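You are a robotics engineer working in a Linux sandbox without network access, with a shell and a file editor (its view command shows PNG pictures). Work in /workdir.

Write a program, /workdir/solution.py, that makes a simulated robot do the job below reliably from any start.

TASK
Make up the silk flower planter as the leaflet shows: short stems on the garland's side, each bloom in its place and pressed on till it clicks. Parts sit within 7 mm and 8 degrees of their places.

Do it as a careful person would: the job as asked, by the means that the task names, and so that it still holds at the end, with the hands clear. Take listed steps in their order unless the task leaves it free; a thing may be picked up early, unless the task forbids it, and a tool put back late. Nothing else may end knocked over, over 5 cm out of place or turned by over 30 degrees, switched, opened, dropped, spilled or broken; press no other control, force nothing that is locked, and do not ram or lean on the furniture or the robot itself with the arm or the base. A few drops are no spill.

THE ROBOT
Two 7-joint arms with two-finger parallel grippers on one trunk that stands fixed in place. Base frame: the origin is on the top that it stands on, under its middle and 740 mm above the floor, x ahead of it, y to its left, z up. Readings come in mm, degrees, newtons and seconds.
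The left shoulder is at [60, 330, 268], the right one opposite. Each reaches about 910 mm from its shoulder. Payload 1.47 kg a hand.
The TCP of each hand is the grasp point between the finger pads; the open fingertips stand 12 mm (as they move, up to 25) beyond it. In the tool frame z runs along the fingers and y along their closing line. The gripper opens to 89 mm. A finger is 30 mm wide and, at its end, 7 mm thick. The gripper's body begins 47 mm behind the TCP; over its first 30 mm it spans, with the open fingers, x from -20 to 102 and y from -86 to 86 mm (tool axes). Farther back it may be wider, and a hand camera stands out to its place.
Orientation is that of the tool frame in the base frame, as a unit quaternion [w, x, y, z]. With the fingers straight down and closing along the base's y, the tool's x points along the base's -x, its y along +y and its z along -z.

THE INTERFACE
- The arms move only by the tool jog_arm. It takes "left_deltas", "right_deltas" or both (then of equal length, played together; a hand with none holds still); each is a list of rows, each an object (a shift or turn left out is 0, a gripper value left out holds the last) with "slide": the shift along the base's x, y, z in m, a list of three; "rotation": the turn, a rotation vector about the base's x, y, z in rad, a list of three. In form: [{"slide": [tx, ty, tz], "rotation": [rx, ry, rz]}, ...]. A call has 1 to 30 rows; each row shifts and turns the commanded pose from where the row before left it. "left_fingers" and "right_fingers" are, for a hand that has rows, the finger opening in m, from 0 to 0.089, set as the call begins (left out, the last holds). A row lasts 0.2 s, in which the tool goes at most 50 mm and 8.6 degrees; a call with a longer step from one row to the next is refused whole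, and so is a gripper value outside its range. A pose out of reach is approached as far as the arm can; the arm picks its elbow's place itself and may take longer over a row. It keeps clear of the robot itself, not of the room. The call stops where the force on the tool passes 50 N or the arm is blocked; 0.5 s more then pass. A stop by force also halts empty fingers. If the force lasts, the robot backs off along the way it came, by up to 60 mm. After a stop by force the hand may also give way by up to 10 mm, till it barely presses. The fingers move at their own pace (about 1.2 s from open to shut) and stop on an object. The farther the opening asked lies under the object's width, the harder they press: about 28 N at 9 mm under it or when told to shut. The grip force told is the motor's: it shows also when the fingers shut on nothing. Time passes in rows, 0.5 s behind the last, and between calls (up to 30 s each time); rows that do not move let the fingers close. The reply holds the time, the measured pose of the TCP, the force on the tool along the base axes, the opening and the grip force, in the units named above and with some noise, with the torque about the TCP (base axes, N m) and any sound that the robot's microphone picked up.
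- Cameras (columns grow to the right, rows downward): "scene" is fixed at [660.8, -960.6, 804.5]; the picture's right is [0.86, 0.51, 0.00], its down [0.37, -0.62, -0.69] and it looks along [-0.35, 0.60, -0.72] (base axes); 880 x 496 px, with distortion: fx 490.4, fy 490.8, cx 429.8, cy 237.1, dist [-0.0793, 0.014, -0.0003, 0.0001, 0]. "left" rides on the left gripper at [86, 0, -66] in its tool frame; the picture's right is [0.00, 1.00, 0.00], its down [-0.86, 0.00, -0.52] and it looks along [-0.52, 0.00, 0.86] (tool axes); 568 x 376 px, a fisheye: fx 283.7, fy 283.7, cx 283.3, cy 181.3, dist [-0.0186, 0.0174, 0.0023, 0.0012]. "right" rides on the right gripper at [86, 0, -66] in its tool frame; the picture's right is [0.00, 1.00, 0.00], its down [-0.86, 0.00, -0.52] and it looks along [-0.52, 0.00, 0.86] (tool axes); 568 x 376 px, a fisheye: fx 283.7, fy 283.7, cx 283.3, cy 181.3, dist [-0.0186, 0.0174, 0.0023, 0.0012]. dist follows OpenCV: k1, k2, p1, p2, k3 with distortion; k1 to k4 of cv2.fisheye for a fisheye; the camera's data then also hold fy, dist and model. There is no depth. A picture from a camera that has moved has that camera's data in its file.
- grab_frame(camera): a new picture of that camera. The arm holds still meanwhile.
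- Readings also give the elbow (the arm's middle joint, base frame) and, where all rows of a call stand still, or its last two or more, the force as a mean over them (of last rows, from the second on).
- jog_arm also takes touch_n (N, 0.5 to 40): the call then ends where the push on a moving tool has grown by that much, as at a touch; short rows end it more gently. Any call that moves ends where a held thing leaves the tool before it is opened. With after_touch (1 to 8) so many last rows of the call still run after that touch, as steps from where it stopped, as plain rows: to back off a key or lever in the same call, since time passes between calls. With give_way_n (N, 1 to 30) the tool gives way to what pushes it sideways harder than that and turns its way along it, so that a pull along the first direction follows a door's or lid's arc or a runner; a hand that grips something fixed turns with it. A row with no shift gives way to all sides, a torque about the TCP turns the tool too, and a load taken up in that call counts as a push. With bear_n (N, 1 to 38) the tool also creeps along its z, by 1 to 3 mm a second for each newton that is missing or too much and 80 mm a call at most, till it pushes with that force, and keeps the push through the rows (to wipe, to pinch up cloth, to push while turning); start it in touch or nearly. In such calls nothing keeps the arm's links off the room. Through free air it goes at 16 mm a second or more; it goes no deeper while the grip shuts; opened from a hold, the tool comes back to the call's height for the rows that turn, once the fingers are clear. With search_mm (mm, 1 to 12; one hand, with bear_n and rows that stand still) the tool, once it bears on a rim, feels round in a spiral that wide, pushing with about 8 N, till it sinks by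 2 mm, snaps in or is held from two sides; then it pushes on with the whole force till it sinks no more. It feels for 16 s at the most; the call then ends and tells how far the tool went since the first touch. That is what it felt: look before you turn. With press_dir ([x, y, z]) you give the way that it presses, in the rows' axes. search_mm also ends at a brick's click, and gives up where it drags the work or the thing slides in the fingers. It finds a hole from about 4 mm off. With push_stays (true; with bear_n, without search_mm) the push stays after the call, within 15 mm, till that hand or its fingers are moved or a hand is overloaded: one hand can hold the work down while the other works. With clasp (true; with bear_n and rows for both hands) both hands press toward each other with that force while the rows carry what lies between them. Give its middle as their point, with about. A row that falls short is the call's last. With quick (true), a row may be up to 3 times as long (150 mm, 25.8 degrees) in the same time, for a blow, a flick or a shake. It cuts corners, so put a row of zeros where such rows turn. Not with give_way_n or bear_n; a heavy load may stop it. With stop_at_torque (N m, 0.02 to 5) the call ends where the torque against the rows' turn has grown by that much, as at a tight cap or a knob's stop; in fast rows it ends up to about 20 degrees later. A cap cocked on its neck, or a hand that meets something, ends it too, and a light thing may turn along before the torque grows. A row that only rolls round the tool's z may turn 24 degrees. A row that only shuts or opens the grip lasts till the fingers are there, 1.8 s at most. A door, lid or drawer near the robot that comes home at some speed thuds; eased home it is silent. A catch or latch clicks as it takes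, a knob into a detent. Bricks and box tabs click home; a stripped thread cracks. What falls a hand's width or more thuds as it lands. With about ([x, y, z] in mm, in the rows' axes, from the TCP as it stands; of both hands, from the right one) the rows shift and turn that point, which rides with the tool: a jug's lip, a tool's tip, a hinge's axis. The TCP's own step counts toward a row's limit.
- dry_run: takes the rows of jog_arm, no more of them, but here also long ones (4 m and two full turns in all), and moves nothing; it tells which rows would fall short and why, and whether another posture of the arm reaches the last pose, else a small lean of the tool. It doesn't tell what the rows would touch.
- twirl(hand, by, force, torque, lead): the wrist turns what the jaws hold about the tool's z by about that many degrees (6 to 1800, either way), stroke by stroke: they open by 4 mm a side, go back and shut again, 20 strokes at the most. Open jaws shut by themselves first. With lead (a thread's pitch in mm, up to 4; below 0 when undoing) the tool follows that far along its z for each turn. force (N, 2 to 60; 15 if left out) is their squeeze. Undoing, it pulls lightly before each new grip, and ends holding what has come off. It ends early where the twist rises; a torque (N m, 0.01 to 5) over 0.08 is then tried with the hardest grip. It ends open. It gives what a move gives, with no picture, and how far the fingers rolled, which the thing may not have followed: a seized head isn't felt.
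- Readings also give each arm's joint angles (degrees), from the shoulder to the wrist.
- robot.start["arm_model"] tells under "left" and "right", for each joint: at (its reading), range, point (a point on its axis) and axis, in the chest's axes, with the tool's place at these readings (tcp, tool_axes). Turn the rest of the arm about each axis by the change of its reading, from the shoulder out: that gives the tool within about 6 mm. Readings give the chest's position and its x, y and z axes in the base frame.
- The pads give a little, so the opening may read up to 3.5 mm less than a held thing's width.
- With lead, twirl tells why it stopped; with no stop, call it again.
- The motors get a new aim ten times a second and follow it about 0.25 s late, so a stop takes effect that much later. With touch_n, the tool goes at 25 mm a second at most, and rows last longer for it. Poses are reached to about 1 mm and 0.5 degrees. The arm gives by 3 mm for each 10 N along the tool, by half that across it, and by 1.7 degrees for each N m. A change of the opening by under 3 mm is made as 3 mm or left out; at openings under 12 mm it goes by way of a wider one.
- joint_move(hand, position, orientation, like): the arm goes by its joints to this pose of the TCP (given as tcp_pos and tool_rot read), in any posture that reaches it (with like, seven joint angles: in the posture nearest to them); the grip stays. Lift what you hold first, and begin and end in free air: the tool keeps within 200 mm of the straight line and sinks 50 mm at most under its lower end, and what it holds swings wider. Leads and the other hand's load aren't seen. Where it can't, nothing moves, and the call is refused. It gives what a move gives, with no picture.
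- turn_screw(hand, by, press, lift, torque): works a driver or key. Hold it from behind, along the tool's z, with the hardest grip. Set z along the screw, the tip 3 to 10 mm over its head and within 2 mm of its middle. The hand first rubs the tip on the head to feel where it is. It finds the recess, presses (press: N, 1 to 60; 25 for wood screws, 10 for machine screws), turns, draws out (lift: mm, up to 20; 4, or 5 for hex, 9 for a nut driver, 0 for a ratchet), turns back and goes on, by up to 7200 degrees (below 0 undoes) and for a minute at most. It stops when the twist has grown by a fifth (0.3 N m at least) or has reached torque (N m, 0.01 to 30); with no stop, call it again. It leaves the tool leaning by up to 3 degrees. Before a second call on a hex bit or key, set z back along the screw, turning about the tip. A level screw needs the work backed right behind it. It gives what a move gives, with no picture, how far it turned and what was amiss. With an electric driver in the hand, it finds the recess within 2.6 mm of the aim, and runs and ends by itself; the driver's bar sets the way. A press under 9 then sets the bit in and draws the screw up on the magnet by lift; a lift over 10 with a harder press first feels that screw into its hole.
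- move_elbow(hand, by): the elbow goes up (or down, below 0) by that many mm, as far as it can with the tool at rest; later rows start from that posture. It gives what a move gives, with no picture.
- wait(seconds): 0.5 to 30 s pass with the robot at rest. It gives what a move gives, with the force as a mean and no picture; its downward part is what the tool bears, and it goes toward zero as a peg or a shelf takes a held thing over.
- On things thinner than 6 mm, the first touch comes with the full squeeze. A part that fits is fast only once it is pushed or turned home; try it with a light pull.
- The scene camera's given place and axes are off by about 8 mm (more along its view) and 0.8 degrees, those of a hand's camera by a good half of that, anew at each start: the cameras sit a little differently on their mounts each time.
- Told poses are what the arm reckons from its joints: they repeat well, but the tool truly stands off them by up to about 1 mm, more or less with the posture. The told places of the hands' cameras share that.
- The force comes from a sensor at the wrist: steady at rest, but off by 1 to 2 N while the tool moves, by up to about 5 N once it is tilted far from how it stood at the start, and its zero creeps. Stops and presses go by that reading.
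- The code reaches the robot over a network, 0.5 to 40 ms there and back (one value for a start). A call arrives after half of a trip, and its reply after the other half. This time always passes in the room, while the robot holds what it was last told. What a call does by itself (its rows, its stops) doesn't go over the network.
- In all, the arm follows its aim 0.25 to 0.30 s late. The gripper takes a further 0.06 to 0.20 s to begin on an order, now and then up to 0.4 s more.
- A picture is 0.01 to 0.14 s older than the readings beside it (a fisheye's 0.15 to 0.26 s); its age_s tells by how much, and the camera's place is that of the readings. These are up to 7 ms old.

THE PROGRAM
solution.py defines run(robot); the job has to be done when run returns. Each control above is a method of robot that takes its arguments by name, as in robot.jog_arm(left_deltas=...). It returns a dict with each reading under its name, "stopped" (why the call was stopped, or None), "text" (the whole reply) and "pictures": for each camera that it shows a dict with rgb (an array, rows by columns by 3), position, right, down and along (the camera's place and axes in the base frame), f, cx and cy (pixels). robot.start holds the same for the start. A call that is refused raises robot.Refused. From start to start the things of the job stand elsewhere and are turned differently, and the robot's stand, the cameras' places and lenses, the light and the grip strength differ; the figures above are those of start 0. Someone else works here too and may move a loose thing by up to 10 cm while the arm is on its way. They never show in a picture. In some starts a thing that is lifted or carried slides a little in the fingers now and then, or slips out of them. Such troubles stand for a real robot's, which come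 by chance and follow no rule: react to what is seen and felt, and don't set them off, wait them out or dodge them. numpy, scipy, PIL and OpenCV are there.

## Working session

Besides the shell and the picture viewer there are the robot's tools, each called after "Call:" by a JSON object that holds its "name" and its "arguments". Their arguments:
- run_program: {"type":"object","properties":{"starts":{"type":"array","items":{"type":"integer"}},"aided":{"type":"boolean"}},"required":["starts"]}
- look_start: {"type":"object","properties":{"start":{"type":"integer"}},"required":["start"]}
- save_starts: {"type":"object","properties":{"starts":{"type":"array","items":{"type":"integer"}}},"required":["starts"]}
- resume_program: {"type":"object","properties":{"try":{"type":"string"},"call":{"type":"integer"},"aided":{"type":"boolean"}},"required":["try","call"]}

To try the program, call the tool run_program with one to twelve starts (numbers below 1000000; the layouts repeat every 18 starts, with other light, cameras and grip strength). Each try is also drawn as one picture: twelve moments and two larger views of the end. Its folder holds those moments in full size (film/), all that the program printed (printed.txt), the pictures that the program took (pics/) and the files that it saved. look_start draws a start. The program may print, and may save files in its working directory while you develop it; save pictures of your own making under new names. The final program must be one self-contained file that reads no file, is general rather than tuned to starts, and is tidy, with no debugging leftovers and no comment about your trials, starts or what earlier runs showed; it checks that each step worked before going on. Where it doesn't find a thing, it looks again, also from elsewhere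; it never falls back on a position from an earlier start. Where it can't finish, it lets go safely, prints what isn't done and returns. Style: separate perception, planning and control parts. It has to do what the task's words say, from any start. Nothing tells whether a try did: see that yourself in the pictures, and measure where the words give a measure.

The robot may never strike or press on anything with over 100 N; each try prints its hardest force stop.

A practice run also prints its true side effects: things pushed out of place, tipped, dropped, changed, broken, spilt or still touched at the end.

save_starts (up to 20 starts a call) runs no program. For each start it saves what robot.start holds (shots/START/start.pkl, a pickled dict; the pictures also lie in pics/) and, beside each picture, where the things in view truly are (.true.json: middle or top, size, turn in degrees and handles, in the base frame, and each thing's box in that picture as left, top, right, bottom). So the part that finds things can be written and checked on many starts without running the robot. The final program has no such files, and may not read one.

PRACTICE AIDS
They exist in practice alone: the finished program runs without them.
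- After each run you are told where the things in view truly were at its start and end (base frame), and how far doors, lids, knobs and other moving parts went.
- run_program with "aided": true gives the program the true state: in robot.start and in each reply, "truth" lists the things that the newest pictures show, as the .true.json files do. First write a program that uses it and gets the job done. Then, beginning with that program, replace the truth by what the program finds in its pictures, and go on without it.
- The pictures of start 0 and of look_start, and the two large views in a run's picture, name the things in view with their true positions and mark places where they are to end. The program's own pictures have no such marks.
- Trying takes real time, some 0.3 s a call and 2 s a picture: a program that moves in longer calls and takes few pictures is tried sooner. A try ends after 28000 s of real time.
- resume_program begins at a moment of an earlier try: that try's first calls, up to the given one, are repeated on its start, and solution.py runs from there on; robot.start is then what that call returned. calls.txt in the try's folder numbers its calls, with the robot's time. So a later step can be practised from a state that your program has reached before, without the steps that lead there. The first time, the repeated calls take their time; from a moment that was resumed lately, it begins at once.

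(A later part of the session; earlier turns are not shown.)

```bash
cd /workdir && cat src/o_look.py src/r_rig.py src/f_scene.py
```

```text
HAND_EYE = Pose((86, 0, -66), axes_from((-0.517, 0, 0.856), (0, 1, 0)))


def looking(target, distance, slant, yaw, aim=(0.0, 0.0)):
    """The tool pose whose camera looks at the target toward this yaw, slanted from straight down.

    The target then shows so many degrees to the right of the picture's middle, and so many away from the fingers."""
    along = heading(yaw) * np.sin(np.radians(slant)) - UP * np.cos(np.radians(slant))
    sight = Pose(target - distance * along, axes_from(along, heading(yaw + 90)))
    return sight * Pose(R=turn((1, 0, 0), aim[1]) @ turn((0, 1, 0), aim[0])).inverse() * HAND_EYE.inverse()


def viewpoints(target, distance, slant, yaw, side, taken, room, line):
    """Tool poses for a close picture from one side (-1, 0 or 1) of a yaw, and what each costs.

    They keep away from lines of sight through bulky things in the room, and from the views already taken:
    round the line, if the target runs along one."""
    poses, costs, across = [], [], np.eye(3) - np.outer(line, line)
    for swing, steeper, farther in itertools.product((0, -15, 15, -35, 35, -60, 60, -100, 100, 180), (0, 14, -12, 30), (0, 45, 100)):
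        pose = looking(target, distance + farther, slant - steeper, yaw + 32 * side + swing, (-12 * side, 9))
        apart = min((angle_between(*([(pose * HAND_EYE).p, view.pose.p] - target) @ across) for view in taken), default=90)
        if slant - steeper >= 0 and apart > 14:
            poses.append(pose)
            costs.append(0.7 * abs(swing) + abs(steeper) + 0.35 * farther + 4 * max(28 - apart, 0))
    sights = target + unit([(pose * HAND_EYE).p - target for pose in poses])[:, None] * np.arange(38, distance, 12)[:, None]
    bulky = [solid for solid in room if not isinstance(solid, Turned) or solid.outline[:, 1].max() > 10 and not isinstance(solid, Foliage)]
    return poses, costs + 7 * np.clip(12 - clearance(bulky, sights, 0.0).min(1), 0, 12)


def best_posture(space, here, poses, costs):
    """The easiest free posture for one of the poses, as (index, joints); None if there is none."""
    gaps = space.tool_gap(np.array([pose.p for pose in poses]), np.array([pose.R for pose in poses]))
    free = [k for k in np.argsort(costs, kind="stable") if gaps[k] > TRAVEL_GAP]
    for first in range(0, len(free), 24):
        batch = np.array(free[first:first + 24])
        index, q, slack = postures(space, [poses[k] for k in batch], max(8, 96 // len(batch)), here)
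        if len(q):
            best = np.argmin(costs[batch[index]] + strain(q) + 0.3 * effort(q, here) - np.minimum(slack, 15))
            return batch[index[best]], q[best]
    return None


def parking(space, here, work):
    """A posture close by in which the arm is drawn back from the work, a solid."""
    roll = np.clip(here[6], -150, 150)
    q = RANDOM.uniform([here[0] - 130, -50, 0, 50, 0, 25, roll], [here[0] + 130, 10, 0, 130, 0, 100, roll], (400, 7))
    q = q[space.slack(q, TRAVEL_GAP) > 15]
    R, t = space.arm.links(q)
    p, tool_R = space.arm.tool_poses(R, t)
    centres = np.concatenate([space.arm.link_centres(R, t), carried(space.tool_spheres[::12], tool_R, p)], 1)
    intrusion = np.maximum(150 - work.distance(centres), 0).mean(1)
    ranked = q[np.argsort(intrusion + 0.15 * effort(q, here) + 0.3 * strain(q))]
    if not len(ranked):
        raise Trouble(f"the {space.arm.hand} arm finds no place to wait")
    direct = (goal for goal in ranked[:60] if space.slack(np.linspace(here, goal, 40)[8:], TRAVEL_GAP).min() > 0)
    return next(direct, ranked[0])


def spots_to_survey(view, table, shoulders):
    """The spots within the arms' reach at which the fixed camera does not show bare table."""
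    spots = table.points(35.0).reshape(-1, 3)
    reach = cdist(spots, level(shoulders)).min(1)
    spots = spots[(reach < 800) & (reach > 70) & (spots[:, 0] > -40) & (table.wall().distance(spots) > 70)]
    bare = cv2.erode((view.classes == TABLE).astype(np.uint8), np.ones((21, 21)))
    return spots[view.read(bare, view.pixels(spots)) == 0]


class Coverage:
    """Which spots have been seen steeply from how many places, and where a camera would add most."""

    def __init__(self, spots, height):
        self.spots, self.eyes, self.counts, self.wanted = spots, [], np.zeros(len(spots)), 4
        eyes = np.unique(np.round(level(spots) / 130), axis=0) * 130 + height * UP
        self.poses = [looking(eye, 0, 18, yaw) for eye in eyes for yaw in range(0, 360, 45)]

    def _seen(self, view, eye):
        return view.read(~view.hidden, view.pixels(self.spots, eye)) & (angle_between(eye.p - self.spots, UP) < 50)

    def add(self, view):
        self.counts += self._seen(view, view.pose)
        self.eyes.append(view.pose.p)

    def viewpoints(self, sample):
        """The tool poses for pictures that are worth taking, and their costs; the sample is any picture of that hand."""
        lack = np.maximum(self.wanted - self.counts, 0)
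        eyes = [pose * HAND_EYE for pose in self.poses]
        gains = np.array([(cdist([eye.p], self.eyes).min() > 120) * lack[self._seen(sample, eye)].sum() for eye in eyes])
        useful = np.flatnonzero(gains > 18)
        return [self.poses[k] for k in useful], -200 * gains[useful] / max(gains.max(), 1)


# ======================================================================================
# Control
# ======================================================================================

WIDE_OPEN = 88.0
WIDTHS = {"holder": (53.5, 65), "long": (3.5, 11), "short": (3.5, 11), **dict.fromkeys(BLOOMS, (34.5, 49))}


def other(hand):
    return HANDS[1 - HANDS.index(hand)]


class Rig:
    """The robot's readings, cameras and plain moves."""

    def __init__(self, robot):
        self.robot, self.state = robot, robot.start
        self.arms = {hand: Arm(hand, self.state["arm_model"][hand], self.state["chest position"]) for hand in HANDS}
        self.cameras = {name: Camera() for name in ("scene", *HANDS)}
        self.loads = dict.fromkeys(HANDS)

    def joints(self, hand):
        return np.array(self.state[hand + "_joint angles"], float)

    def pose(self, hand):
        return Pose(self.state[hand + "_tcp_pos"], Rotation.from_quat(np.roll(self.state[hand + "_tool_rot"], -1)).as_matrix())

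    def opening(self, hand):
        return float(np.clip(self.state[hand + "_grip_width"], 0, 89))

    def force(self, hand):
        return np.array(self.state[hand + "_force"], float)

    def heard(self, sound):
        return any(sound in line for line in self.state["text"].splitlines() if "heard" in line)

    def grips(self, hand, kind):
        """Whether the fingers press on something as wide as a thing of this kind."""
        low, high = WIDTHS[kind]
        return low < self.opening(hand) < high and self.state[hand + "_grip_force"] > 5

    def held(self):
        """The loads by hand, as they now lie in the room."""
        return {hand: load.placed(self.pose(hand)) for hand, load in self.loads.items() if load}

    def tool_spheres(self, hand):
        load = self.loads[hand]
        return np.vstack([hand_spheres(self.opening(hand))] + ([load.spheres()] if load else []))

    def solids(self, hand, berth=35.0):
        return self.arms[hand].solids(self.joints(hand), self.tool_spheres(hand), berth)

    def space(self, hand, room, tool_spheres=None):
        tool_spheres = self.tool_spheres(hand) if tool_spheres is None else tool_spheres
        return Space(self.arms[hand], tool_spheres, room, CAMERA_POLE + self.solids(other(hand)))

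    def photo(self, camera):
        self.state = self.robot.wait(seconds=0.5)
        picture = self.robot.grab_frame(camera=camera)["pictures"][camera]
        spheres, grippers = [POLE_SPHERES], {}
        for hand in HANDS:
            *links, _ = self.solids(hand, berth=0)
            grippers[hand] = placed_spheres(hand_spheres(self.opening(hand)), self.pose(hand)) + [0, 0, 0, 1]
            spheres += [np.column_stack([balls.centres, balls.radii + 6]) for balls in links]
            spheres += [grippers[hand], self.arms[hand].flange]
            if self.loads[hand]:
                spheres.append(placed_spheres(self.loads[hand].spheres(), self.pose(hand)) + [0, 0, 0, 2])
        tool = self.pose(camera) if camera in HANDS else None
        return View(picture, self.cameras[camera], np.vstack(spheres), tool, grippers.get(camera))

    def travel(self, space, goal):
        """Go by the joints to a posture, round whatever is in the way."""
        hand = space.arm.hand
        for _ in range(4):
            path = route(space, self.joints(hand), goal)
            if path is None:
                break
            if all(self._swing(space.arm, corner, corner is path[-1]) for corner in path):
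                return
        raise NoWay(f"the {hand} arm finds no free way")

    def _swing(self, arm, goal, last):
        """One straight line of the joints, in steps that the arm accepts. False if it takes a posture of its own."""
        start = self.joints(arm.hand)
        stops = list(np.linspace(goal, start, int(effort(start, goal) / 55) + 2)[:-1])
        while stops:
            q = stops[-1]
            if not self._joint_move(arm, q):
                if effort(start, q) > 8:
                    stops.append((start + q) / 2)
                    continue
                self.glide(arm.hand, arm.pose(q), leeway=16.0)
            start = stops.pop()
            planned, taken = arm.link_centres(*arm.links([q, self.joints(arm.hand)]))[:, arm.link_of >= 3]
            if norm(planned - taken).max() > 60 and (stops or not last):
                return False
        return True

    def _joint_move(self, arm, q):
        pose = arm.pose(q)
        try:
            self.state = self.robot.joint_move(
                hand=arm.hand, position=pose.p.tolist(), like=q.tolist(),
                orientation=np.roll(Rotation.from_matrix(pose.R).as_quat(), 1).tolist())
        except self.robot.Refused:
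            return False
        if self.state["stopped"]:
            raise Trouble(f"the {arm.hand} arm was stopped on its way: {self.state['stopped']}")
        return True

    def jog(self, hand, rows, **options):
        self.state = self.robot.jog_arm(**{hand + "_deltas": rows}, **options)
        return self.state["stopped"]

    def feel(self, hand, goal, touch, creep=0.0):
        """Go in a straight line, slowly over the last mm, till something pushes back. Returns how far the goal still is."""
        start = self.pose(hand)
        distance, angle = start.gap(goal)
        slow = np.linspace(min(creep, distance), 0, int(min(creep, distance) / 1.5) + 2 if creep else 1)
        brisk = np.linspace(distance, slow[0], int(max((distance - slow[0]) / 20, angle / 6)) + 2)
        shares = -np.diff(np.concatenate([brisk, slow[1:]])) / max(distance, 1e-6)
        turns = np.where(np.arange(len(shares)) < len(brisk) - 1, 1 / (len(brisk) - 1), 0)
        spin = Rotation.from_matrix(goal.R @ start.R.T).as_rotvec()
        rows = [{"slide": (share * (goal.p - start.p) / 1000).tolist(), "rotation": (part * spin).tolist()}
                for share, part in zip(shares, turns)]
        stopped = self.jog(hand, rows, touch_n=touch)
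        if stopped and "as was asked" not in stopped:
            raise Trouble(f"the {hand} arm was stopped: {stopped}")
        return (goal.p - self.pose(hand).p) @ unit(goal.p - start.p)

    def glide(self, hand, goal, touch=8.0, leeway=4.0):
        """Go in a straight line through what should be free air."""
        for _ in range(2):
            self.feel(hand, goal, touch)
            distance, angle = self.pose(hand).gap(goal)
            if self.state["stopped"] or distance < 2.5 and angle < 2:
                break
        if distance > leeway or angle > 0.75 * leeway:
            raise (Trouble if self.state["stopped"] else NoWay)(f"the {hand} hand came to a stop {distance:.0f} mm from its aim")

    def shift(self, hand, by):
        """A plain short move, which may press on something."""
        stopped = self.jog(hand, [{"slide": (np.asarray(by) / 1000).tolist()}])
        if stopped:
            raise Trouble(f"the {hand} arm was stopped: {stopped}")

    def fingers(self, hand, opening):
        self.jog(hand, [{"slide": [0, 0, 0]}], **{hand + "_fingers": opening / 1000})
        return self.opening(hand)


@dataclass
class Scene:
    """What is known of the things on the table. Mounted parts are kept by (hole, kind), in the holder's frame.

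    A hole is unchecked from when a stem is brought to it till it has been looked at closely."""
    table: Table
    fixtures: list
    crates: dict = field(default_factory=dict)
    loose: list = field(default_factory=list)
    mounted: dict = field(default_factory=dict)
    unchecked: set = field(default_factory=set)
    views: list = field(default_factory=list)
    garland_known: bool = False

    @property
    def holder(self):
        return self.crates["holder"]

    @property
    def seated(self):
        return "holder" in self.crates and self.holder.seated

    def things(self):
        return [*self.crates.values(), *self.loose, *(self.standing(*key) for key in self.mounted)]

    def room(self, without=()):
        """The solids that stand on the table, and the wall."""
        return [self.table.wall()] + [solid for thing in self.things() if thing not in without for solid in thing.solids()]

    def walls(self, without=None):
        return [wall for crate in self.crates.values() if crate is not without for wall in crate.walls()]

    def ground(self, point):
        """The height of the top under a point."""
        boxes = [crate.box for kind, crate in self.crates.items() if kind in ("block", "board", "holder")]
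        tops = [box.bounds[1][2] for box in boxes if box.distance(np.array([*point[:2], box.pose.p[2]])) < 0]
        return max(tops, default=0.0)

    def standing(self, hole, kind):
        return self.mounted[hole, kind].placed(self.holder.pose)

    def place(self, hole, kind):
        """Where a part belongs."""
        if kind == "holder":
            return Crate(kind, self.crates["planter"].pose.shifted(PLANTER_FLOOR * UP), seated=True)
        if kind in STEM_LENGTH:
            return Part(kind, self.holder.pose.out(HOLES[hole] - HOLE_DEPTH * UP), UP)
        return Part(kind, self.standing(hole, stem_for(hole)).tip - (PIN + 1) * UP, UP)

    def open_steps(self):
        """For each of the leaflet's steps that isn't done, the parts still wanted, by hole."""
        steps = [{hole: kind for hole, kind in step.items() if not ((hole, kind) in self.mounted or kind == "holder" and self.seated)}
                 for step in STEPS]
        return [step for step in steps if step]

    def wanted(self):
        return Counter(kind for step in self.open_steps() for kind in step.values() if kind != "holder")

    def unseen(self, held=()):
        """The kinds of things that should be on the table, unless they are held, and have not been found."""
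        wanted = Counter(["holder", "planter", "leaflet", "block", "board"]) + self.wanted()
        return list((wanted - Counter(thing.kind for thing in [*self.crates.values(), *self.loose, *held])).elements())

    def add(self, thing):
        if isinstance(thing, Crate):
            self.crates[thing.kind] = thing
        else:
            self.loose.append(thing)

    def remove(self, thing):
        if isinstance(thing, Crate):
            del self.crates[thing.kind]
        else:
            self.loose.remove(thing)

    def mount(self, hole, part):
        self.mounted[hole, part.kind] = part.placed(self.holder.pose.inverse())

    def take_stock(self, views):
        """Find everything afresh in pictures of the whole table."""
        self.views = views
        self._find_crates(views)
        for hole in self.unchecked:
            self.mount(hole, self.place(hole, stem_for(hole)))
        for hole, kind in list(self.mounted):
            part = self.standing(hole, kind)
            if presence(part, views, self.walls()) < -0.2 or hole in self.unchecked and stem_at(part, views, self.walls())[1] < 0.25:
                del self.mounted[hole, kind]
        standing = [solid for key in self.mounted for solid in self.standing(*key).solids()]
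        hull = Hull(views, self.table, self.crates.values(), self.fixtures + standing)
        self.loose = []
        for part in find_stems(hull) + [bloom for kind in BLOOMS for bloom in find_blooms(hull, kind)]:
            ground = self.ground(part.middle)
            if not part.is_stem and part.middle[2] - ground < BLOOM_WAIST - 4:
                part, _ = study_bloom(part, views, self.walls(), ground)
            if sum(part.kind == known.kind for known in self.loose) < self.wanted()[part.kind]:
                self.loose.append(part)

    def _find_crates(self, views):
        """A crate that is too much hidden to be found is kept where it was, as long as its colour shows there."""
        former = self.crates
        if self.garland_known:
            self._follow_planter(views)
        else:
            holder = find_holder(views, self.table, PLANTER_FLOOR if self.seated else 0.0)
            self.crates = {"holder": holder} if holder else {}
        for kind in ("leaflet", "planter", "block", "board"):
            walls = [known.box for known in self.crates.values()]
            crate = planter_round(self.holder) if kind == "planter" and self.seated else find_crate(kind, views, self.table, walls)
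            if kind in former and (crate is None or norm(crate.middle - former[kind].middle) > 150):
                crate = former[kind] if presence(former[kind], views, walls) > 0 else crate
            if crate:
                self.crates[kind] = fit_rim(crate, views) if kind == "planter" else crate

    def _follow_planter(self, views):
        """Keep the seated holder where it is known to be, unless the views show it elsewhere."""
        holder, count = fit_holes(self.holder, views)
        if count < 8:
            holder = find_crate("holder", views, self.table, floor=PLANTER_FLOOR, least=0.6) or self.holder
            holder = self.holder.placed(self.holder.motion_to(fit_holes(holder, views, reach=14)[0]))
        distance, angle = holder.pose.gap(self.holder.pose)
        self.crates = {"holder": holder if distance > 6 or angle > 3 else self.holder}

    def confirm(self, views, near, reach=260.0):
        """Make sure that the things near a point are still where they were seen."""
        for thing in self.things():
            if norm(thing.middle - near) < reach and thing.kind != "leaflet":
                if presence(thing, views, self.walls(thing)) < (0 if isinstance(thing, Crate) else -0.3):
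                    raise Trouble(f"{name(thing)} is no longer where it was seen")

    def restudy(self, thing, views):
        """Place a loose thing anew by close pictures."""
        walls = self.walls(thing)
        if thing.kind == "holder" and thing.lean < 3:
            seen, count = fit_holes(thing, views, reach=12, doubt=(10, 10, 3, 1, 1, 5))
            sure = count >= 3
        elif thing.kind == "holder":
            seen, share = study_holder(thing, views, walls)
            sure = share > 0.25
        elif thing.is_stem:
            seen, share, _ = best_stem(thing.middle, thing.axis, views, walls, [thing.kind])
            sure = share > 0.3
        else:
            seen, share = study_bloom(thing, views, walls, self.ground(thing.middle))
            sure = share > 0.3
        if not sure:
            raise Trouble(f"{name(thing)} is not made out from close by")
        self.remove(thing)
        self.add(seen)
        return seen

    def restudy_holder(self, views):
        """Place the seated holder anew by its empty holes."""
        holder, count = fit_holes(self.holder, views, reach=9, doubt=(3, 3, 1, 0.05, 0.05, 1))
        if count < 2:
            raise Trouble("the holder's holes are not where they were seen")
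        self.crates["holder"] = holder

    def restudy_stem(self, hole, views):
        """Place a mounted stem anew; it may lean a little in its hole."""
        stem = self.standing(hole, stem_for(hole))
        blooms = [Box(Pose(part.middle), [-17] * 3, [17] * 3) for part in self.things() if part.kind in BLOOMS]
        stem, share = fit(stem, views, self.walls() + blooms, (2, 2, 1.5, 1, 1, 1e-3), Pose(stem.at(HOLE_DEPTH)), reaches=(6, 3, 2))
        if share < 0.25:
            raise Trouble(f"the stem in hole {hole} is not where it was seen")
        self.mount(hole, stem)

    def check_hole(self, hole, views):
        """Count the stem in a hole as mounted if close pictures show it at the bottom, and else as loose."""
        place = self.place(hole, stem_for(hole))
        stem, share = stem_at(place, views, self.walls())
        self.unchecked.remove(hole)
        del self.mounted[hole, place.kind]
        if share < 0.35:
            raise Trouble(f"no stem is seen standing in hole {hole}")
        if abs(stem.tip[2] - place.tip[2]) < 5:
            self.mount(hole, stem)
        else:
            self.add(stem)

    def turn_to_garland(self, views):
        """Set the holder's -y on the garland's side, if the views tell which that is."""
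        planter = Crate("planter", self.holder.placed(self.holder.motion_to(self.crates["planter"])).pose)
        front, back = garland_shares(planter, views, self.walls(self.crates["planter"]))
        self.garland_known = max(np.nan_to_num([front, back])) > 0.05
        if np.nan_to_num(back) > np.nan_to_num(front):
            self.crates["holder"] = replace(self.holder, pose=self.holder.frames()[1])


def stem_for(hole):
    return "long" if hole % 2 else "short"


def name(thing):
    return f"the {thing.kind}" + (" stem" if thing.kind in STEM_LENGTH else " bloom" if thing.kind in BLOOMS else "")
```

```bash
cd /workdir && cat src/d_fit.py && cat tmp/spy.py tmp/mkres.py tmp/dev.py
```

```text
RANGE = 640.0


def shown(views, points, walls=(), grow=0):
    """The colour classes that each view shows at the points, and within so many pixels of them."""
    table = np.zeros((len(views), *points.shape[:-1]), np.uint8)
    for row, view in zip(table, views):
        classes = view.classes
        for axis in (0, 1):
            classes = np.bitwise_or.reduce([np.roll(classes, by, axis) for by in range(-grow, grow + 1)])
        row[...] = view.read(classes * (view.classes > 0), view.pixels(points)) * (norm(points - view.pose.p) < RANGE)
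        if walls:
            row[row > 0] *= ~view.behind(points[row > 0], walls)
    return table


def votes(classes, colours, against=BACKGROUND):
    """For each point, how many views show one of the colours there and how many show that it isn't."""
    return (classes & colours > 0).sum(0), ((classes & colours == 0) & (classes & against > 0)).sum(0)


def silhouette(eye, pieces, spacing):
    """Points along the joint outline of convex pieces (each given by its corners) as seen from the eye,
    the ways that lead out of it there, and the number of each point's piece."""
    middle = np.vstack(pieces).mean(0)
    frame = Pose(eye, axes_from(middle - eye, (0.48, 0.6, 0.64)))
    if min(frame.into(corners)[:, 2].min() for corners in pieces) < 10:
        return np.zeros((0, 3)), np.zeros((0, 3)), np.zeros(0, int)

    def flattened(points):
        local = frame.into(points)
        return local[:, :2] / local[:, 2:] * norm(middle - eye)

    rows, rims = [], []
    for number, corners in enumerate(pieces):
        flat = flattened(corners)
        ring = cv2.convexHull(flat.astype(np.float32), returnPoints=False)[:, 0]
        ring = np.append(ring, ring[0])
        travelled = np.concatenate([[0], np.cumsum(norm(np.diff(flat[ring], axis=0)) + 1e-6)])
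        at = np.interp(np.arange(spacing / 2, travelled[-1], spacing), travelled, np.arange(len(ring)))
        a, b = corners[ring[at.astype(int)]], corners[ring[at.astype(int) + 1]]
        rows.append(np.column_stack([a + (at % 1)[:, None] * (b - a), b - a, np.full(len(at), number)]))
        rims.append(flat[ring])
    rows = np.vstack(rows)
    points, numbers = rows[:, :3], rows[:, 6].astype(int)
    normals = unit(np.cross(rows[:, 3:6], points - eye))
    beside, outer = flattened(points + 1.5 * normals), np.ones(len(points), bool)
    for rim in rims:
        run, offset = np.diff(rim, axis=0), beside[:, None] - rim[:-1]
        outer &= np.any(run[:, 0] * offset[..., 1] < run[:, 1] * offset[..., 0], 1)
    return points[outer], normals[outer], numbers[outer]


def edges(view, points, normals, colours, reach):
    """How far out along the normals the colours end (nan where they don't), and the size of a pixel there."""
    pixel = norm(points - view.pose.p) / view.focal[0]
    half = int(min(2 * reach / pixel.min(), 60)) + 7
    offsets = np.arange(-half, half + 1) * pixel[:, None] / 2
    pixels = view.pixels(points[:, None] + offsets[..., None] * normals[:, None])
    classes = view.read(view.classes, pixels)
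    inside = classes & colours[:, None] > 0
    outside = (classes > 0) & ~inside
    k = np.arange(3, 2 * half - 4)
    ends = inside[:, k] & inside[:, k - 2] & ~inside[:, k + 1] & outside[:, k + 2] & outside[:, k + 4]
    at = k[np.argmin(np.where(ends, np.abs(k - half), np.inf), 1)]
    rows = np.arange(len(points))[:, None]
    profile = view.colours(pixels[rows, at[:, None] + np.arange(-3, 5)])
    contrast = profile[:, :1] - profile[:, -1:]
    share = ((profile - profile[:, -1:]) * contrast).sum(-1) / ((contrast ** 2).sum(-1) + 1e-6)
    found = offsets[rows[:, 0], at] + (np.clip(share, 0, 1).sum(1) - 3.5) * pixel / 2
    return np.where(ends.any(1), found, np.nan), pixel


def outline_offsets(thing, views, walls, reach):
    """Rows of point, normal, offset of the edge found there, and its uncertainty, over all outlines in view."""
    solids, colours, exactness = zip(*thing.pieces())
    pieces, colours, exactness = [solid.corners() for solid in solids], np.array(colours), np.array(exactness)
    probes = np.vstack([corners[::max(len(corners) // 8, 1)] for corners in pieces] + [thing.middle])
    rows = [np.zeros((0, 8))]
    for view in views:
        if norm(thing.middle - view.pose.p) > RANGE or not view.read(view.classes, view.pixels(probes)).any():
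            continue
        spacing = 8.0 if isinstance(thing, Crate) else min(norm(thing.middle - view.pose.p) / 75, 2.5)
        points, normals, numbers = silhouette(view.pose.p, pieces, spacing)
        clear = ~view.behind(points, walls)
        for out in (-1.5, 2.5):
            clear &= view.read(view.classes, view.pixels(points + out * normals)) > 0
        if clear.any():
            points, normals, numbers = points[clear], normals[clear], numbers[clear]
            offsets, pixel = edges(view, points, normals, colours[numbers], reach)
            rows.append(np.column_stack([points, normals, offsets, np.hypot(exactness[numbers], 0.5 * pixel)]))
    return np.vstack(rows)


ON_TABLE = (20, 20, 1e-3, 1e-3, 1e-3, 10)
ANYHOW = (10, 10, 10, 15, 15, 15)
CAMERA_DOUBT = (4, 4, 8, 0.5, 0.5, 0.5)


def effects(rows, pose):
    """How far the outline's points move out for each mm and degree that it is moved along and about the pose's axes."""
    points, normals = rows[:, :3], rows[:, 3:6]
    return np.column_stack([normals @ pose.R, np.radians(np.cross(points - pose.p, normals) @ pose.R)])


def robust_step(J, offsets, sigma, reach, doubt, moved):
    """The step that explains most of the offsets, for unknowns that have already been moved within their doubt."""
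    prior, step = np.diag(1.0 / np.square(doubt)), np.zeros(len(doubt))
    for tolerance in (reach / 2, reach / 3, reach / 5, reach / 8):
        weights = 0.2 / sigma ** 2 / (1 + ((offsets - J @ step) / np.maximum(1.5 * sigma, tolerance)) ** 2)
        step = np.linalg.solve(J.T * weights @ J + prior, J.T @ (weights * offsets) - prior @ moved)
    return step


def fit(thing, views, walls=(), doubt=ANYHOW, pivot=None, reaches=(8, 5, 3, 2)):
    """The thing moved till its outlines meet the edges in the pictures, and the share of them that then do.

    Its place is in doubt by so many mm and degrees along and about the pivot's axes. Blur may make it look
    thicker or thinner all round, which is fitted along with them."""
    pivot = pivot or Pose(thing.middle)
    moved, share = np.zeros(7), 0.0
    for reach in reaches:
        now = pivot.nudged(moved[:6])
        rows = outline_offsets(thing.placed(now * pivot.inverse()), views, walls, reach)
        found = rows[np.isfinite(rows[:, 6])]
        if len(found) < 12:
            return thing, 0.0
        J, offsets, sigma = np.column_stack([effects(found, now), np.ones(len(found))]), found[:, 6] - moved[6], found[:, 7]
        step = robust_step(J, offsets, sigma, reach, [*doubt, 0.3], moved)
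        moved += step
        share = (np.abs(offsets - J @ step + moved[6] - np.clip(moved[6], -0.5, 0.5)) < 2.5 * sigma).sum() / (len(rows) + 10)
    return thing.placed(pivot.nudged(moved[:6]) * pivot.inverse()), share


def fit_camera(views, things):
    """Correct the views' camera by the outlines of things whose places are known. Returns how many points tell."""
    camera, found = views[0].camera, []
    doubt = np.concatenate([CAMERA_DOUBT] + [(0.8, 0.8, 0.8, 0.5, 0.5, 0.5)] * len(things))
    for reach in (12, 7, 4, 2.5):
        blocks, found = [], []
        for (number, thing), view in itertools.product(enumerate(things, 1), views):
            walls = [wall for crate in things if isinstance(crate, Crate) and crate is not thing for wall in crate.walls()]
            rows = outline_offsets(thing, [view], walls, reach)
            found.append(rows[np.isfinite(rows[:, 6])])
            blocks.append(np.zeros((len(found[-1]), len(doubt))))
            blocks[-1][:, :6] = -effects(found[-1], view.pose)
            blocks[-1][:, 6 * number:6 * number + 6] = effects(found[-1], Pose(thing.middle))
        found, moved = np.vstack(found), np.pad(camera.correction, (0, len(doubt) - 6))
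        camera.correction = camera.correction + robust_step(np.vstack(blocks), found[:, 6], found[:, 7], reach, doubt, moved)[:6]
        for view in views:
            view.renew()
    return len(found)


def rectangle_matches(evidence, step, inside, outside, yaws):
    """The best places (score, cell, yaw) for a rectangle on evidence of 1 with its rim on evidence of -1."""
    radius = int(np.abs(outside).max() * 1.25 / step) + 2
    offsets = grid(*[np.arange(-radius, radius + 1) * step] * 2, [0])[:, :, 0]
    scores = []
    for yaw in yaws:
        x, y, _ = np.moveaxis(offsets @ turn(UP, yaw), -1, 0)
        within, rim = ((x > x0) & (x < x1) & (y > y0) & (y < y1) for x0, x1, y0, y1 in (inside, outside))
        kernel = within / within.sum() - (rim & ~within) / (rim & ~within).sum()
        scores.append(cv2.filter2D(evidence, -1, kernel / 2, borderType=cv2.BORDER_CONSTANT))
    best = np.max(scores, 0)
    peaks = np.argwhere((best == ndimage.maximum_filter(best, 17)) & (best > 0.4))
    return sorted(((best[i, j], (i, j), yaws[np.argmax([score[i, j] for score in scores])]) for i, j in peaks), reverse=True)[:3]


def find_crate(kind, views, table, walls=(), floor=0.0, least=0.95):
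    """A crate, by its outline in the views laid together at the height of its top; None if it isn't seen."""
    if kind == "leaflet":
        height, x, yaws = 0.0, LEAFLET[0] / 2, range(-90, 90, 3)
        inside, outside = (-x, x, 0, 60), (-x - 25, x + 25, -25, 60)
    else:
        height, x, y, yaws = floor + SIZES[kind][2], SIZES[kind][0] / 2, SIZES[kind][1] / 2, range(0, 180, 3)
        inside, outside = (-x, x, -y, y), (-x - 14, x + 14, -y - 14, y + 14)
    cells = table.points(5.0, [height])[:, :, 0]
    yes, no = votes(shown(views, cells, walls), {"planter": WHITE, "holder": OLIVE}.get(kind, COLOURS[kind]),
                    TABLE if kind == "planter" else BACKGROUND)
    found = []
    for score, cell, yaw in rectangle_matches((yes - 3 * no) / np.maximum(yes + 3 * no, 1), 5.0, inside, outside, yaws):
        crate = Crate(kind, Pose(level(cells[cell]) + floor * UP, table.frame.R @ turn(UP, yaw)), floor > 0)
        crate, share = fit(crate, views, walls, ON_TABLE, reaches=(12, 6, 3))
        found.append((score + share, crate))
    worth, crate = max(found, key=lambda pair: pair[0], default=(0, None))
    return crate if worth > least else None


def find_holes(view, holder, reach):
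    """The holder's empty holes that show in the view: their numbers and pixels."""
    numbers, pixels = [], []
    offsets = grid(*[np.arange(-reach - 9, reach + 9.1, 0.5)] * 2, [0])[:, :, 0] @ holder.pose.R.T
    for number, hole in enumerate(holder.pose.out(HOLES)):
        sight = view.pose.p - hole
        if norm(sight) > 520 or angle_between(sight, holder.pose.R[:, 2]) > 66:
            continue
        patch = view.pixels(hole + offsets)
        light, classes = view.colours(patch)[..., 1], view.read(view.classes, patch)
        if (classes == OLIVE).mean() < 0.3:
            continue
        top = ndimage.grey_closing(ndimage.gaussian_filter(light, 1.5), 35) + 1
        blobs, count = ndimage.label(light < 0.55 * top)
        spots = []
        for label in range(1, count + 1):
            blob = blobs == label
            if not 30 < blob.sum() / 4 < 95:
                continue
            reach_out = ndimage.distance_transform_edt(~blob) / 2
            rim = (reach_out > 2.5) & (reach_out < 4)
            darkness = np.clip(0.85 - light / top, 0, 0.55) * (reach_out < 2)
            centre = np.tensordot(darkness, offsets, 2) / darkness.sum()
            if (classes[rim] == OLIVE).mean() > 0.75 and norm(offsets[blob] - centre).max() < 6.5 and norm(centre) < reach:
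                spots.append(centre)
        if spots:
            numbers.append(number)
            pixels.append(view.pixels(hole + min(spots, key=norm)))
    return numbers, np.array(pixels)


def fit_holes(holder, views, cameras=(), reach=6.0, doubt=ON_TABLE):
    """The holder placed by its holes, and how many were seen. The cameras named are corrected along with it."""
    sightings = [(view, *find_holes(view, holder, reach)) for view in views]
    sightings = [sighting for sighting in sightings if sighting[1]]
    count = sum(len(numbers) for _, numbers, _ in sightings)
    if count < 2:
        return holder, count
    top = Pose(SIZES["holder"][2] * UP)
    scale = np.concatenate([doubt] + [CAMERA_DOUBT] * len(cameras))

    def pose_for(six):
        return (holder.pose * top).nudged(six) * top.inverse()

    def misses(x):
        corrections = dict(zip(cameras, (x * scale)[6:].reshape(-1, 6)))
        rows = [x]
        for view, numbers, pixels in sightings:
            eye = view.told.nudged(corrections.get(view.camera, view.camera.correction))
            holes = pose_for((x * scale)[:6]).out(HOLES[numbers])
            sigma = 0.15 + 0.25 * view.focal[0] / norm(holes - eye.p)
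            rows.append(((view.pixels(holes, eye) - pixels) / sigma[:, None]).ravel())
        return np.concatenate(rows)

    start = np.concatenate([np.zeros(6)] + [camera.correction for camera in cameras]) / scale
    found = optimize.least_squares(misses, start, loss="soft_l1", f_scale=2.0).x * scale
    for camera, correction in zip(cameras, found[6:].reshape(-1, 6)):
        camera.correction = correction
    return replace(holder, pose=pose_for(found[:6])), count


def fit_rim(planter, views):
    """The planter placed by the bright top of its walls."""
    x, y, z = np.array(SIZES["planter"]) * [0.5, 0.5, 1] - [PLANTER_WALL / 2, PLANTER_WALL / 2, 0]
    marks = [(side * np.array([a, b, 0]) + z * UP, side * np.array(out)) for side in (-1, 1) for a, b, out in
             [(a, y, (0, 1, 0)) for a in np.linspace(8 - x, x - 8, 40)] + [(x, b, (1, 0, 0)) for b in np.linspace(8 - y, y - 8, 16)]]
    points, normals = np.array(marks, float).transpose(1, 0, 2)
    step, half = 0.25, int(PLANTER_WALL / 2 / 0.25)
    offsets = np.arange(-16, 16.1, step)
    response = np.zeros((len(points), len(offsets)))
    for view in views:
        pixels = view.pixels(planter.pose.out(points[:, None] + offsets[:, None] * normals[:, None]))
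        slope = ndimage.gaussian_filter1d(np.log(view.colours(pixels)[..., 0] + 6), 3, order=1)
        slope *= ndimage.minimum_filter1d(view.read(view.classes, pixels), 13) > 0
        response += np.roll(np.maximum(slope, 0), half, 1) + np.roll(np.maximum(-slope, 0), -half, 1)
    effect = np.column_stack([normals[:, :2], np.radians(np.cross(points, normals)[:, 2])])
    best = np.zeros(3)
    for spread in (1.0, 0.15):
        moves = best + spread * grid(*[np.linspace(-reach, reach, 17) for reach in (5, 5, 2)]).reshape(-1, 3)
        cells = np.rint((moves @ effect.T - offsets[0]) / step).astype(int)
        best = moves[np.argmax(response[np.arange(len(points)), cells].sum(1) - 1e-3 * norm(moves) ** 2)]
< truncated lines 271-303 >
...]; MOVES = []; FEELS = []
def say(*a):
    _print(f"[{SPY.n:3d} {SPY.t:4.0f}s c{time.process_time():3.0f}]", *a, file=OUT)
import io, builtins
OUT = io.StringIO(); _print = builtins.print; SAID = []
def print(*a): SAID.append(' '.join(map(str, a)))
def tpart(t):
    ax = heading(t['yaw']) * np.sin(np.radians(t['tilt'])) + UP * np.cos(np.radians(t['tilt']))
    kind = t['name'].split()[0]; p = Part(kind, np.zeros(3), ax); c = np.array(t['centre'], float)
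    if p.is_stem and t['tilt'] > 45: c = c + 3 * UP
    p.foot = c - ax * p.length / 2
    return p
def vs(thing):
    T = SPY.truth
    if not T: return ''
    if isinstance(thing, Crate):
        ts = [t for t in T if thing.kind in t['name'] and ('leaflet' in t['name']) == (thing.kind == 'leaflet')]
        if not ts: return 'no truth'
        t = ts[0]
        return f"err {thing.middle - t['centre']} yaw {(bearing(thing.pose.R[:, 0]) - t['yaw'] + 90) % 180 - 90:.2f} tilt {angle_between(thing.pose.R[:, 2], UP):.1f}/{t.get('tilt')}"
    ts = [t for t in T if t['name'].endswith('stem' if thing.is_stem else 'bloom')]
    if not ts: return 'no truth'
    c = thing.at(thing.length / 2)
    q = min((tpart(t) for t in ts), key=lambda q: norm(q.at(q.length / 2) - c))
    return f"err mid {c - q.at(q.length / 2)} foot {thing.foot - q.foot} tip {thing.tip - q.tip} lean {thing.lean:.1f}/{q.lean:.0f}"
class Spy:
    def __init__(s, r):
        s.r = r; s.start = r.start; s.Refused = r.Refused; s.truth = r.start.get('truth'); s.n = 0; s.d = r.start; s.t = 0; s.verbose = False; s.pics = 0
    def note(s, k, ok):
        load = s.job.rig.loads[k['hand']]
        MOVES.append(dict(n=s.n, hand=k['hand'], ok=ok, like=k['like'], q={h: s.d[h + '_joint angles'] for h in HANDS}, load=load and dump(load), width=s.d[k['hand'] + '_grip_width']))
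    def __getattr__(s, n):
        def f(**k):
            try: d = getattr(s.r, n)(**k)
            except s.Refused as e:
                say('REFUSED', n, str(e)[:60], np.round(k.get('like', 0)), np.array(s.d[k['hand'] + '_joint angles'])); s.note(k, False); raise
            if n == 'joint_move': s.note(k, True)
            s.d = {**s.d, **d}; s.n += 1; s.t = d.get('time_s', s.t)
            if n == 'grab_frame':
                s.truth = d.get('truth'); s.last = d['pictures'][k['camera']]; s.pics += 1
            if n == 'joint_move':
                dv = np.abs(np.array(d[k['hand'] + '_joint angles']) - k['like']).max()
                if dv > 25: say('dev', round(dv), np.round(k['like']), d[k['hand'] + '_joint angles'])
            heard = [l for l in d.get('text', '').splitlines() if 'heard' in l]
            if n == 'jog_arm' and (s.verbose or d.get('stopped') or heard):
                h = 'left' if 'left_deltas' in k else 'right'
                say('   jog', len(k[h + '_deltas']), np.array(d[h + '_tcp_pos']), 'F', np.array(d[h + '_force']), 'w', d[h + '_grip_width'], d[h + '_grip_force'], (d.get('stopped') or '')[:70], heard or '')
            elif d.get('stopped') or heard: say('  ', n, d.get('stopped'), heard)
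            return d
        return f
def wrap(cls, name, after=None, before=None):
    orig = getattr(cls, name)
    def f(self, *a, **k):
        if before: before(self, *a, **k)
        r = orig(self, *a, **k)
        if after: after(self, r, *a, **k)
        return r
    setattr(cls, name, f)
def _photo(rig, v, cam):
    pic = dict(SPY.last); pic['rgb'] = cv2.imencode('.jpg', np.asarray(pic['rgb']), [1, 97])[1]
    v.number = len(LOG)
    LOG.append(dict(cam=cam, tag=[f.name for f in traceback.extract_stack() if f.name not in ('f', '_photo', 'look_at', 'inspect')][-1], n=SPY.n, pic=pic, truth=SPY.truth, corr=rig.cameras[cam].correction.copy(),
                    load=rig.loads.get(cam) and dump(rig.loads[cam]), state={k: x for k, x in rig.state.items() if k not in ('pictures', 'truth')}))
def dump(t):
    return (t.kind, t.pose.p, t.pose.R) if isinstance(t, Crate) else (t.kind, t.foot, t.axis)
wrap(Rig, 'photo', _photo)
EVENTS = []
def event(what, scene, **k):
    EVENTS.append(dict(what=what, n=SPY.n, pics=len(LOG), crates=[dump(c) for c in scene.crates.values()], loose=[dump(p) for p in scene.loose],
                       mounted={key: dump(p) for key, p in scene.mounted.items()}, **k))
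def _stock(sc, r, views):
    event('stock', sc, views=[v.number for v in views])
    say('stock', len(views), 'views; unseen', sc.unseen(), '|', ' '.join(f"{t.kind}{t.middle.round().astype(int).tolist()}".replace(' ', '') for t in sc.things()))
wrap(Scene, 'take_stock', _stock)
wrap(Job, 'calibrate', lambda j, r, v: say('calib', j.hand, j.rig.cameras[j.hand].correction.round(2).tolist(), j.hand in j.calibrated))
wrap(Job, 'find_garland', lambda j, r: say('garland', j.scene.garland_known, round(bearing(j.scene.holder.pose.R[:, 0]))))
def plan_text(p):
    return f"{p.hand} {p.thing.kind} {p.thing.middle} -> {p.place.middle} mount {p.mounting} cost {p.hold.cost:.0f}+{p.pick.cost:.0f}+{p.put.cost:.0f} open {p.hold.opening}"
wrap(Planner, 'next_move', lambda s, p, *a: say('PLAN', plan_text(p)), lambda s, kind, place: event('plan', s.scene, kind=kind, place=dump(place)))
wrap(Scene, 'restudy', lambda s, r, t, v: say('restudy', r.kind, 'moved', r.middle - t.middle, vs(r)), lambda s, t, v: event('restudy', s, thing=dump(t), views=[x.number for x in v]))
wrap(Scene, 'restudy_holder', lambda s, r, v: say('holder', vs(s.holder)))
wrap(Scene, 'restudy_stem', lambda s, r, h, v: say('stem', h, vs(s.standing(h, stem_for(h)))), lambda s, h, v: event('restudy_stem', s, hole=h, views=[x.number for x in v]))
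wrap(Job, 'check_stem', lambda j, r, h: say('stem stands', h, vs(j.scene.standing(h, stem_for(h))) if (h, stem_for(h)) in j.scene.mounted else 'NOT: LOOSE'), lambda j, h: event('check_stem', j.scene, hole=h))
wrap(Job, 'pick', lambda j, p, *a: say('picked', p and plan_text(p), 'w', j.rig.opening(j.hand)))
def _pre(j, v): j._was = j.rig.loads[j.hand]
def _post(j, r, v):
    now = j.rig.loads[j.hand]
    d = f"dfoot {now.foot - j._was.foot} dang {angle_between(now.axis, j._was.axis):.1f}" if isinstance(now, Part) else f"d {now.pose.p - j._was.pose.p} {now.pose.gap(j._was.pose)[1]:.1f}"
    say('load', d, '|', vs(now.placed(v.tool)))
wrap(Job, 'check_load', _post, _pre)
def _feel(rig, r, hand, goal, touch, creep=0):
    P = rig.pose(hand); FEELS.append((SPY.n, bool(rig.state['stopped']), P.p - goal.p, np.degrees(Rotation.from_matrix(P.R @ goal.R.T).as_rotvec())))
wrap(Rig, 'feel', _feel)
def _on(j, *a, **k): SPY.verbose = True
def _off(j, *a, **k): SPY.verbose = False
wrap(Job, 'probe', None, _on); wrap(Job, 'enter_planter', None, _on); wrap(Job, 'let_go', None, _off); wrap(Job, 'recover', None, _off); wrap(Job, 'grip', _off, _on)
_init = Trouble.__init__
def _trouble(self, *a):
    _init(self, *a); say('TROUBLE', a[0], [f.name for f in traceback.extract_stack()[-6:-1] if f.name != 'f'])
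Trouble.__init__ = _trouble
Job.MOST_TROUBLES = 7
def run(robot):
    global SPY
    SPY = Spy(robot); job = SPY.job = Job(SPY)
    try: job.run()
    except Exception as e:
        traceback.print_exc(file=OUT); SAID.append('CRASH ' + repr(e))
    say('end; pictures', SPY.pics)
    open('log.txt', 'w').write(OUT.getvalue()); _print(' | '.join(SAID)[-420:])
    t = job.scene.table
    pickle.dump(dict(log=LOG, events=EVENTS, moves=MOVES, feels=FEELS, model=SPY.start['arm_model'], table=(t.frame.p, t.frame.R, t.low, t.high), truth=[]), open('data.pkl', 'wb'))
# usage: mkres.py RUN call  -> writes tmp/res.py which seeds the job's knowledge from the last 'plan' event before the call
exec(open('/workdir/tmp/dev.py').read())
nm,n=sys.argv[1],int(sys.argv[2]); R=Run(nm); e=R.event('plan',n)
L=lambda d:(d[0],np.asarray(d[1]).tolist(),np.asarray(d[2]).tolist())
cor={h:[l['corr'] for l in R.L if l['cam']==h and l['n']<=n][-1].tolist() for h in HANDS if any(l['cam']==h and l['n']<=n for l in R.L)}
t=R.D['table']
open('/workdir/tmp/res.py','w').write(f'''
MODEL={R.D['model']!r}
_job_init=Job.__init__
def _seeded(self, robot):
    robot.start = dict(robot.start, arm_model=MODEL); robot.start.setdefault('chest position', {list(R.L[0]['state']['chest position'])!r})
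    _job_init(self, robot); rig=self.rig
    und=lambda d: Crate(d[0],Pose(d[1],d[2])) if d[0] in SIZES or d[0]=='leaflet' else Part(d[0],np.array(d[1]),np.array(d[2]))
    feet=[Turned(level(a.shoulder),UP,[(0,75),(300,75)]) for a in rig.arms.values()]
    sc=self.scene=Scene(Table(Pose({t[0].tolist()},{t[1].tolist()}),np.array({t[2].tolist()}),np.array({t[3].tolist()})),CAMERA_POLE+feet)
    sc.crates={{c[0]:und(c) for c in {[L(c) for c in e['crates']]!r}}}; sc.loose=[und(c) for c in {[L(c) for c in e['loose']]!r}]
    sc.mounted={{k:und(p) for k,p in { {k:L(p) for k,p in e['mounted'].items()}!r}.items()}}; sc.garland_known=sc.seated
    for h,c in {cor!r}.items():
        rig.cameras[h].correction=np.array(c)
        if any(c): self.calibrated.add(h); self.refined.add(h)
Job.__init__=_seeded
Job.MOST_MOVES={int(sys.argv[3]) if len(sys.argv)>3 else 60}
''')
import sys,pickle,glob,time,os
SRC=sorted(glob.glob('/workdir/src/*.py'))
for f in SRC: exec(compile(open(f).read(),f,'exec'))
np.set_printoptions(suppress=True,precision=2,linewidth=200)
class Fake:
    def __init__(s,model,state): s.start=dict(state,arm_model=model)
    def wait(s,seconds): return s.state
    def grab_frame(s,camera): return {'pictures':{camera:s.pic}}
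def load(path):
    D=pickle.load(open(path if path.endswith('.pkl') else path+'/data.pkl','rb')); fk=Fake(D['model'],D['log'][0]['state']); rig=Rig(fk); V=[]
    for l in D['log']:
        fk.state=l['state']; fk.pic=dict(l['pic']); fk.pic['rgb']=cv2.imdecode(l['pic']['rgb'],1)
        v=rig.photo(l['cam']); v.tag=l['tag']; v.cam=l['cam']; v.tool=rig.pose(l['cam']) if l['cam'] in HANDS else None; V.append(v)
    return rig,V,D['truth']
def mont(ims,nc,sc=1,path='/workdir/tmp/a.png'):
    ims=[cv2.resize(np.clip(i,0,255).astype(np.uint8),None,fx=sc,fy=sc,interpolation=cv2.INTER_AREA if sc<1 else cv2.INTER_CUBIC) for i in ims]
    ims=[i if i.ndim==3 else np.dstack([i]*3) for i in ims]
    h=max(i.shape[0] for i in ims); w=max(i.shape[1] for i in ims)
    ims=[cv2.copyMakeBorder(i,0,h-i.shape[0],0,w-i.shape[1],0) for i in ims]
    while len(ims)%nc: ims.append(ims[0]*0)
    cv2.imwrite(path,np.vstack([np.hstack(ims[k:k+nc]) for k in range(0,len(ims),nc)])[:,:,::-1])
def tpart(t):
    ax=heading(t['yaw'])*np.sin(np.radians(t['tilt']))+UP*np.cos(np.radians(t['tilt']))
    kind=t['name'].split()[0]; p=Part(kind,np.zeros(3),ax); c=np.array(t['centre'],float)
    if p.is_stem and t['tilt']>45: c=c+3*UP
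    p.foot=c-ax*p.length/2; return p
PAL=np.zeros((256,3)); 
for b,c in ((TABLE,(110,150,200)),(WHITE,(255,255,255)),(WOOD,(220,160,90)),(OLIVE,(130,160,40)),(GREEN,(0,130,30)),(RED,(230,0,0)),(YELLOW,(255,240,0)),(PURPLE,(150,0,220))): PAL[b]=c
RUNS=['014_start0','015_start7','015_start5','015_start9','015_start12','015_start13','015_start14']
def calibrated(r):
    rig,V,T=load('/workdir/runs/'+r); table=find_table(V[0]); S=[v for v in V if v.tag=='survey']
    for v in S: v.renew()
    h=find_crate('holder',S,table,least=0.5); C=[v for v in V if v.tag in('survey','calib')]
    for reach in (18,5):
        for cam in [rig.cameras[k] for k in HANDS if k!=V[1].cam]+[V[1].camera]: h,n=fit_holes(h,[v for v in C if v.camera is cam],[cam],reach)
        for v in V: v.renew()
    return rig,V,T,table,h

def report(found,T,name):
    left=[t for t in T if t['name'].endswith(name)]; seen=[]
    for t in left:
        if all(norm(np.array(t['centre'])-u['centre'])>3 for u in seen): seen.append(t)
    for p in found:
        c=p.at(p.length/2); t=min(seen,key=lambda t:norm(c-tpart(t).at(tpart(t).length/2))) if seen else None
        if t is None or norm(c-t['centre'])>25: print('    EXTRA',p.kind,c,getattr(p,'dbg','')); continue
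        q=tpart(t); seen.remove(t); e=c-q.at(q.length/2); a=angle_between(p.axis,q.axis)
        if p.is_stem and t['tilt'] in ((86,69,91,93) if q.kind=='long' else (83,)): a=abs(p.lean-t['tilt'])
        bad=(p.is_stem and (p.kind!=q.kind or a>4)) or norm(e)>7.5
        print('    BAD' if bad else '    ok ',p.kind,q.kind,'tilt',t['tilt'],e.round(1),round(a,1),getattr(p,'dbg',''))
    for t in seen: print('    MISSED',t['name'],t['centre'],t['tilt'])
def overlay(v,things,sc=2,box=None,gain=None):
    im=v.rgb*(gain or min(2.2,235/np.percentile(v.rgb,98)))
    im=cv2.resize(np.clip(im,0,255).astype(np.uint8),None,fx=sc,fy=sc,interpolation=cv2.INTER_CUBIC)
    for t in things:
        P,N,k=silhouette(v.pose.p,[s.corners() for s,_,_ in t.pieces()],4 if isinstance(t,Crate) else 1.5)
        for x,y in (v.pixels(P)+0.5)*sc-0.5:
            if 0<=x<im.shape[1]-1 and 0<=y<im.shape[0]-1: im[int(y+.5),int(x+.5)]=(255,0,255)
    if box is not None:
        c=((v.pixels(box[0])+.5)*sc).astype(int); h=box[1]; im=cv2.copyMakeBorder(im,2*h,2*h,2*h,2*h,0); c=np.clip(c,-h,[im.shape[1]-3*h,im.shape[0]-3*h])
        im=im[c[1]+h:c[1]+3*h,c[0]+h:c[0]+3*h]
    return im

def undump(d):
    return Crate(d[0],Pose(d[1],d[2]),bool(d[3] if len(d)>3 else d[0]=='holder' and abs(d[1][2]-8)<4)) if d[0] in SIZES or d[0]=='leaflet' else Part(*d)
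class Run:
    def __init__(s,name):
        s.D=D=pickle.load(open(glob.glob('/workdir/runs/'+name+'/data.pkl')[0],'rb')); s.L=D['log']; s.E=D['events']
        s.fk=Fake(D['model'],s.L[0]['state']); s.rig=Rig(s.fk); t=D['table']; s.table=Table(Pose(t[0],t[1]),t[2],t[3]); s.cache={}
        for k,l in enumerate(s.L):
            if len(s.rig.cameras[l['cam']].table_tints)<7: s.view(k)
        s.cache={}
    def at(s,n): return max(k for k,l in enumerate(s.L) if l['n']<=n)
    def corr(s,k,cam):
        return next((l['corr'] for l in s.L[k:] if l['cam']==cam),None)
    def view(s,k,corr=None):
        l=s.L[k]; s.fk.state=l['state']; s.fk.pic=dict(l['pic']); s.fk.pic['rgb']=cv2.imdecode(l['pic']['rgb'],1)
        s.rig.loads=dict.fromkeys(HANDS)
        if l['load']: s.rig.loads[l['cam']]=undump(l['load'])
        s.rig.cameras[l['cam']].correction=l['corr'] if corr is None else corr
        v=s.rig.photo(l['cam']); v.number=k; v.tag=l['tag']; v.cam=l['cam']; v.load=s.rig.loads.get(l['cam']); v.truth=l['truth']; return v
    def views(s,ks,last=None):
        last=max(ks)+1 if last is None else last
        def c(k):
            x=s.corr(last,s.L[k]['cam']); return [l['corr'] for l in s.L if l['cam']==s.L[k]['cam']][-1] if x is None else x
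        return [s.view(k,c(k)) for k in ks]
    def event(s,what,n): return [e for e in s.E if e['what']==what and e['n']<=n][-1]
    def scene(s,e):
        feet=[Turned(level(a.shoulder),UP,[(0,75),(300,75)]) for a in s.rig.arms.values()]
        sc=Scene(s.table,CAMERA_POLE+feet); sc.crates={c[0]:undump(c) for c in e['crates']}; sc.loose=[undump(p) for p in e['loose']]
        sc.mounted={k:undump(p) for k,p in e['mounted'].items()}; return sc
def zoom(v,things,at,h=150,sc=2,gain=None): return overlay(v,things,sc,(at,h),gain)
```

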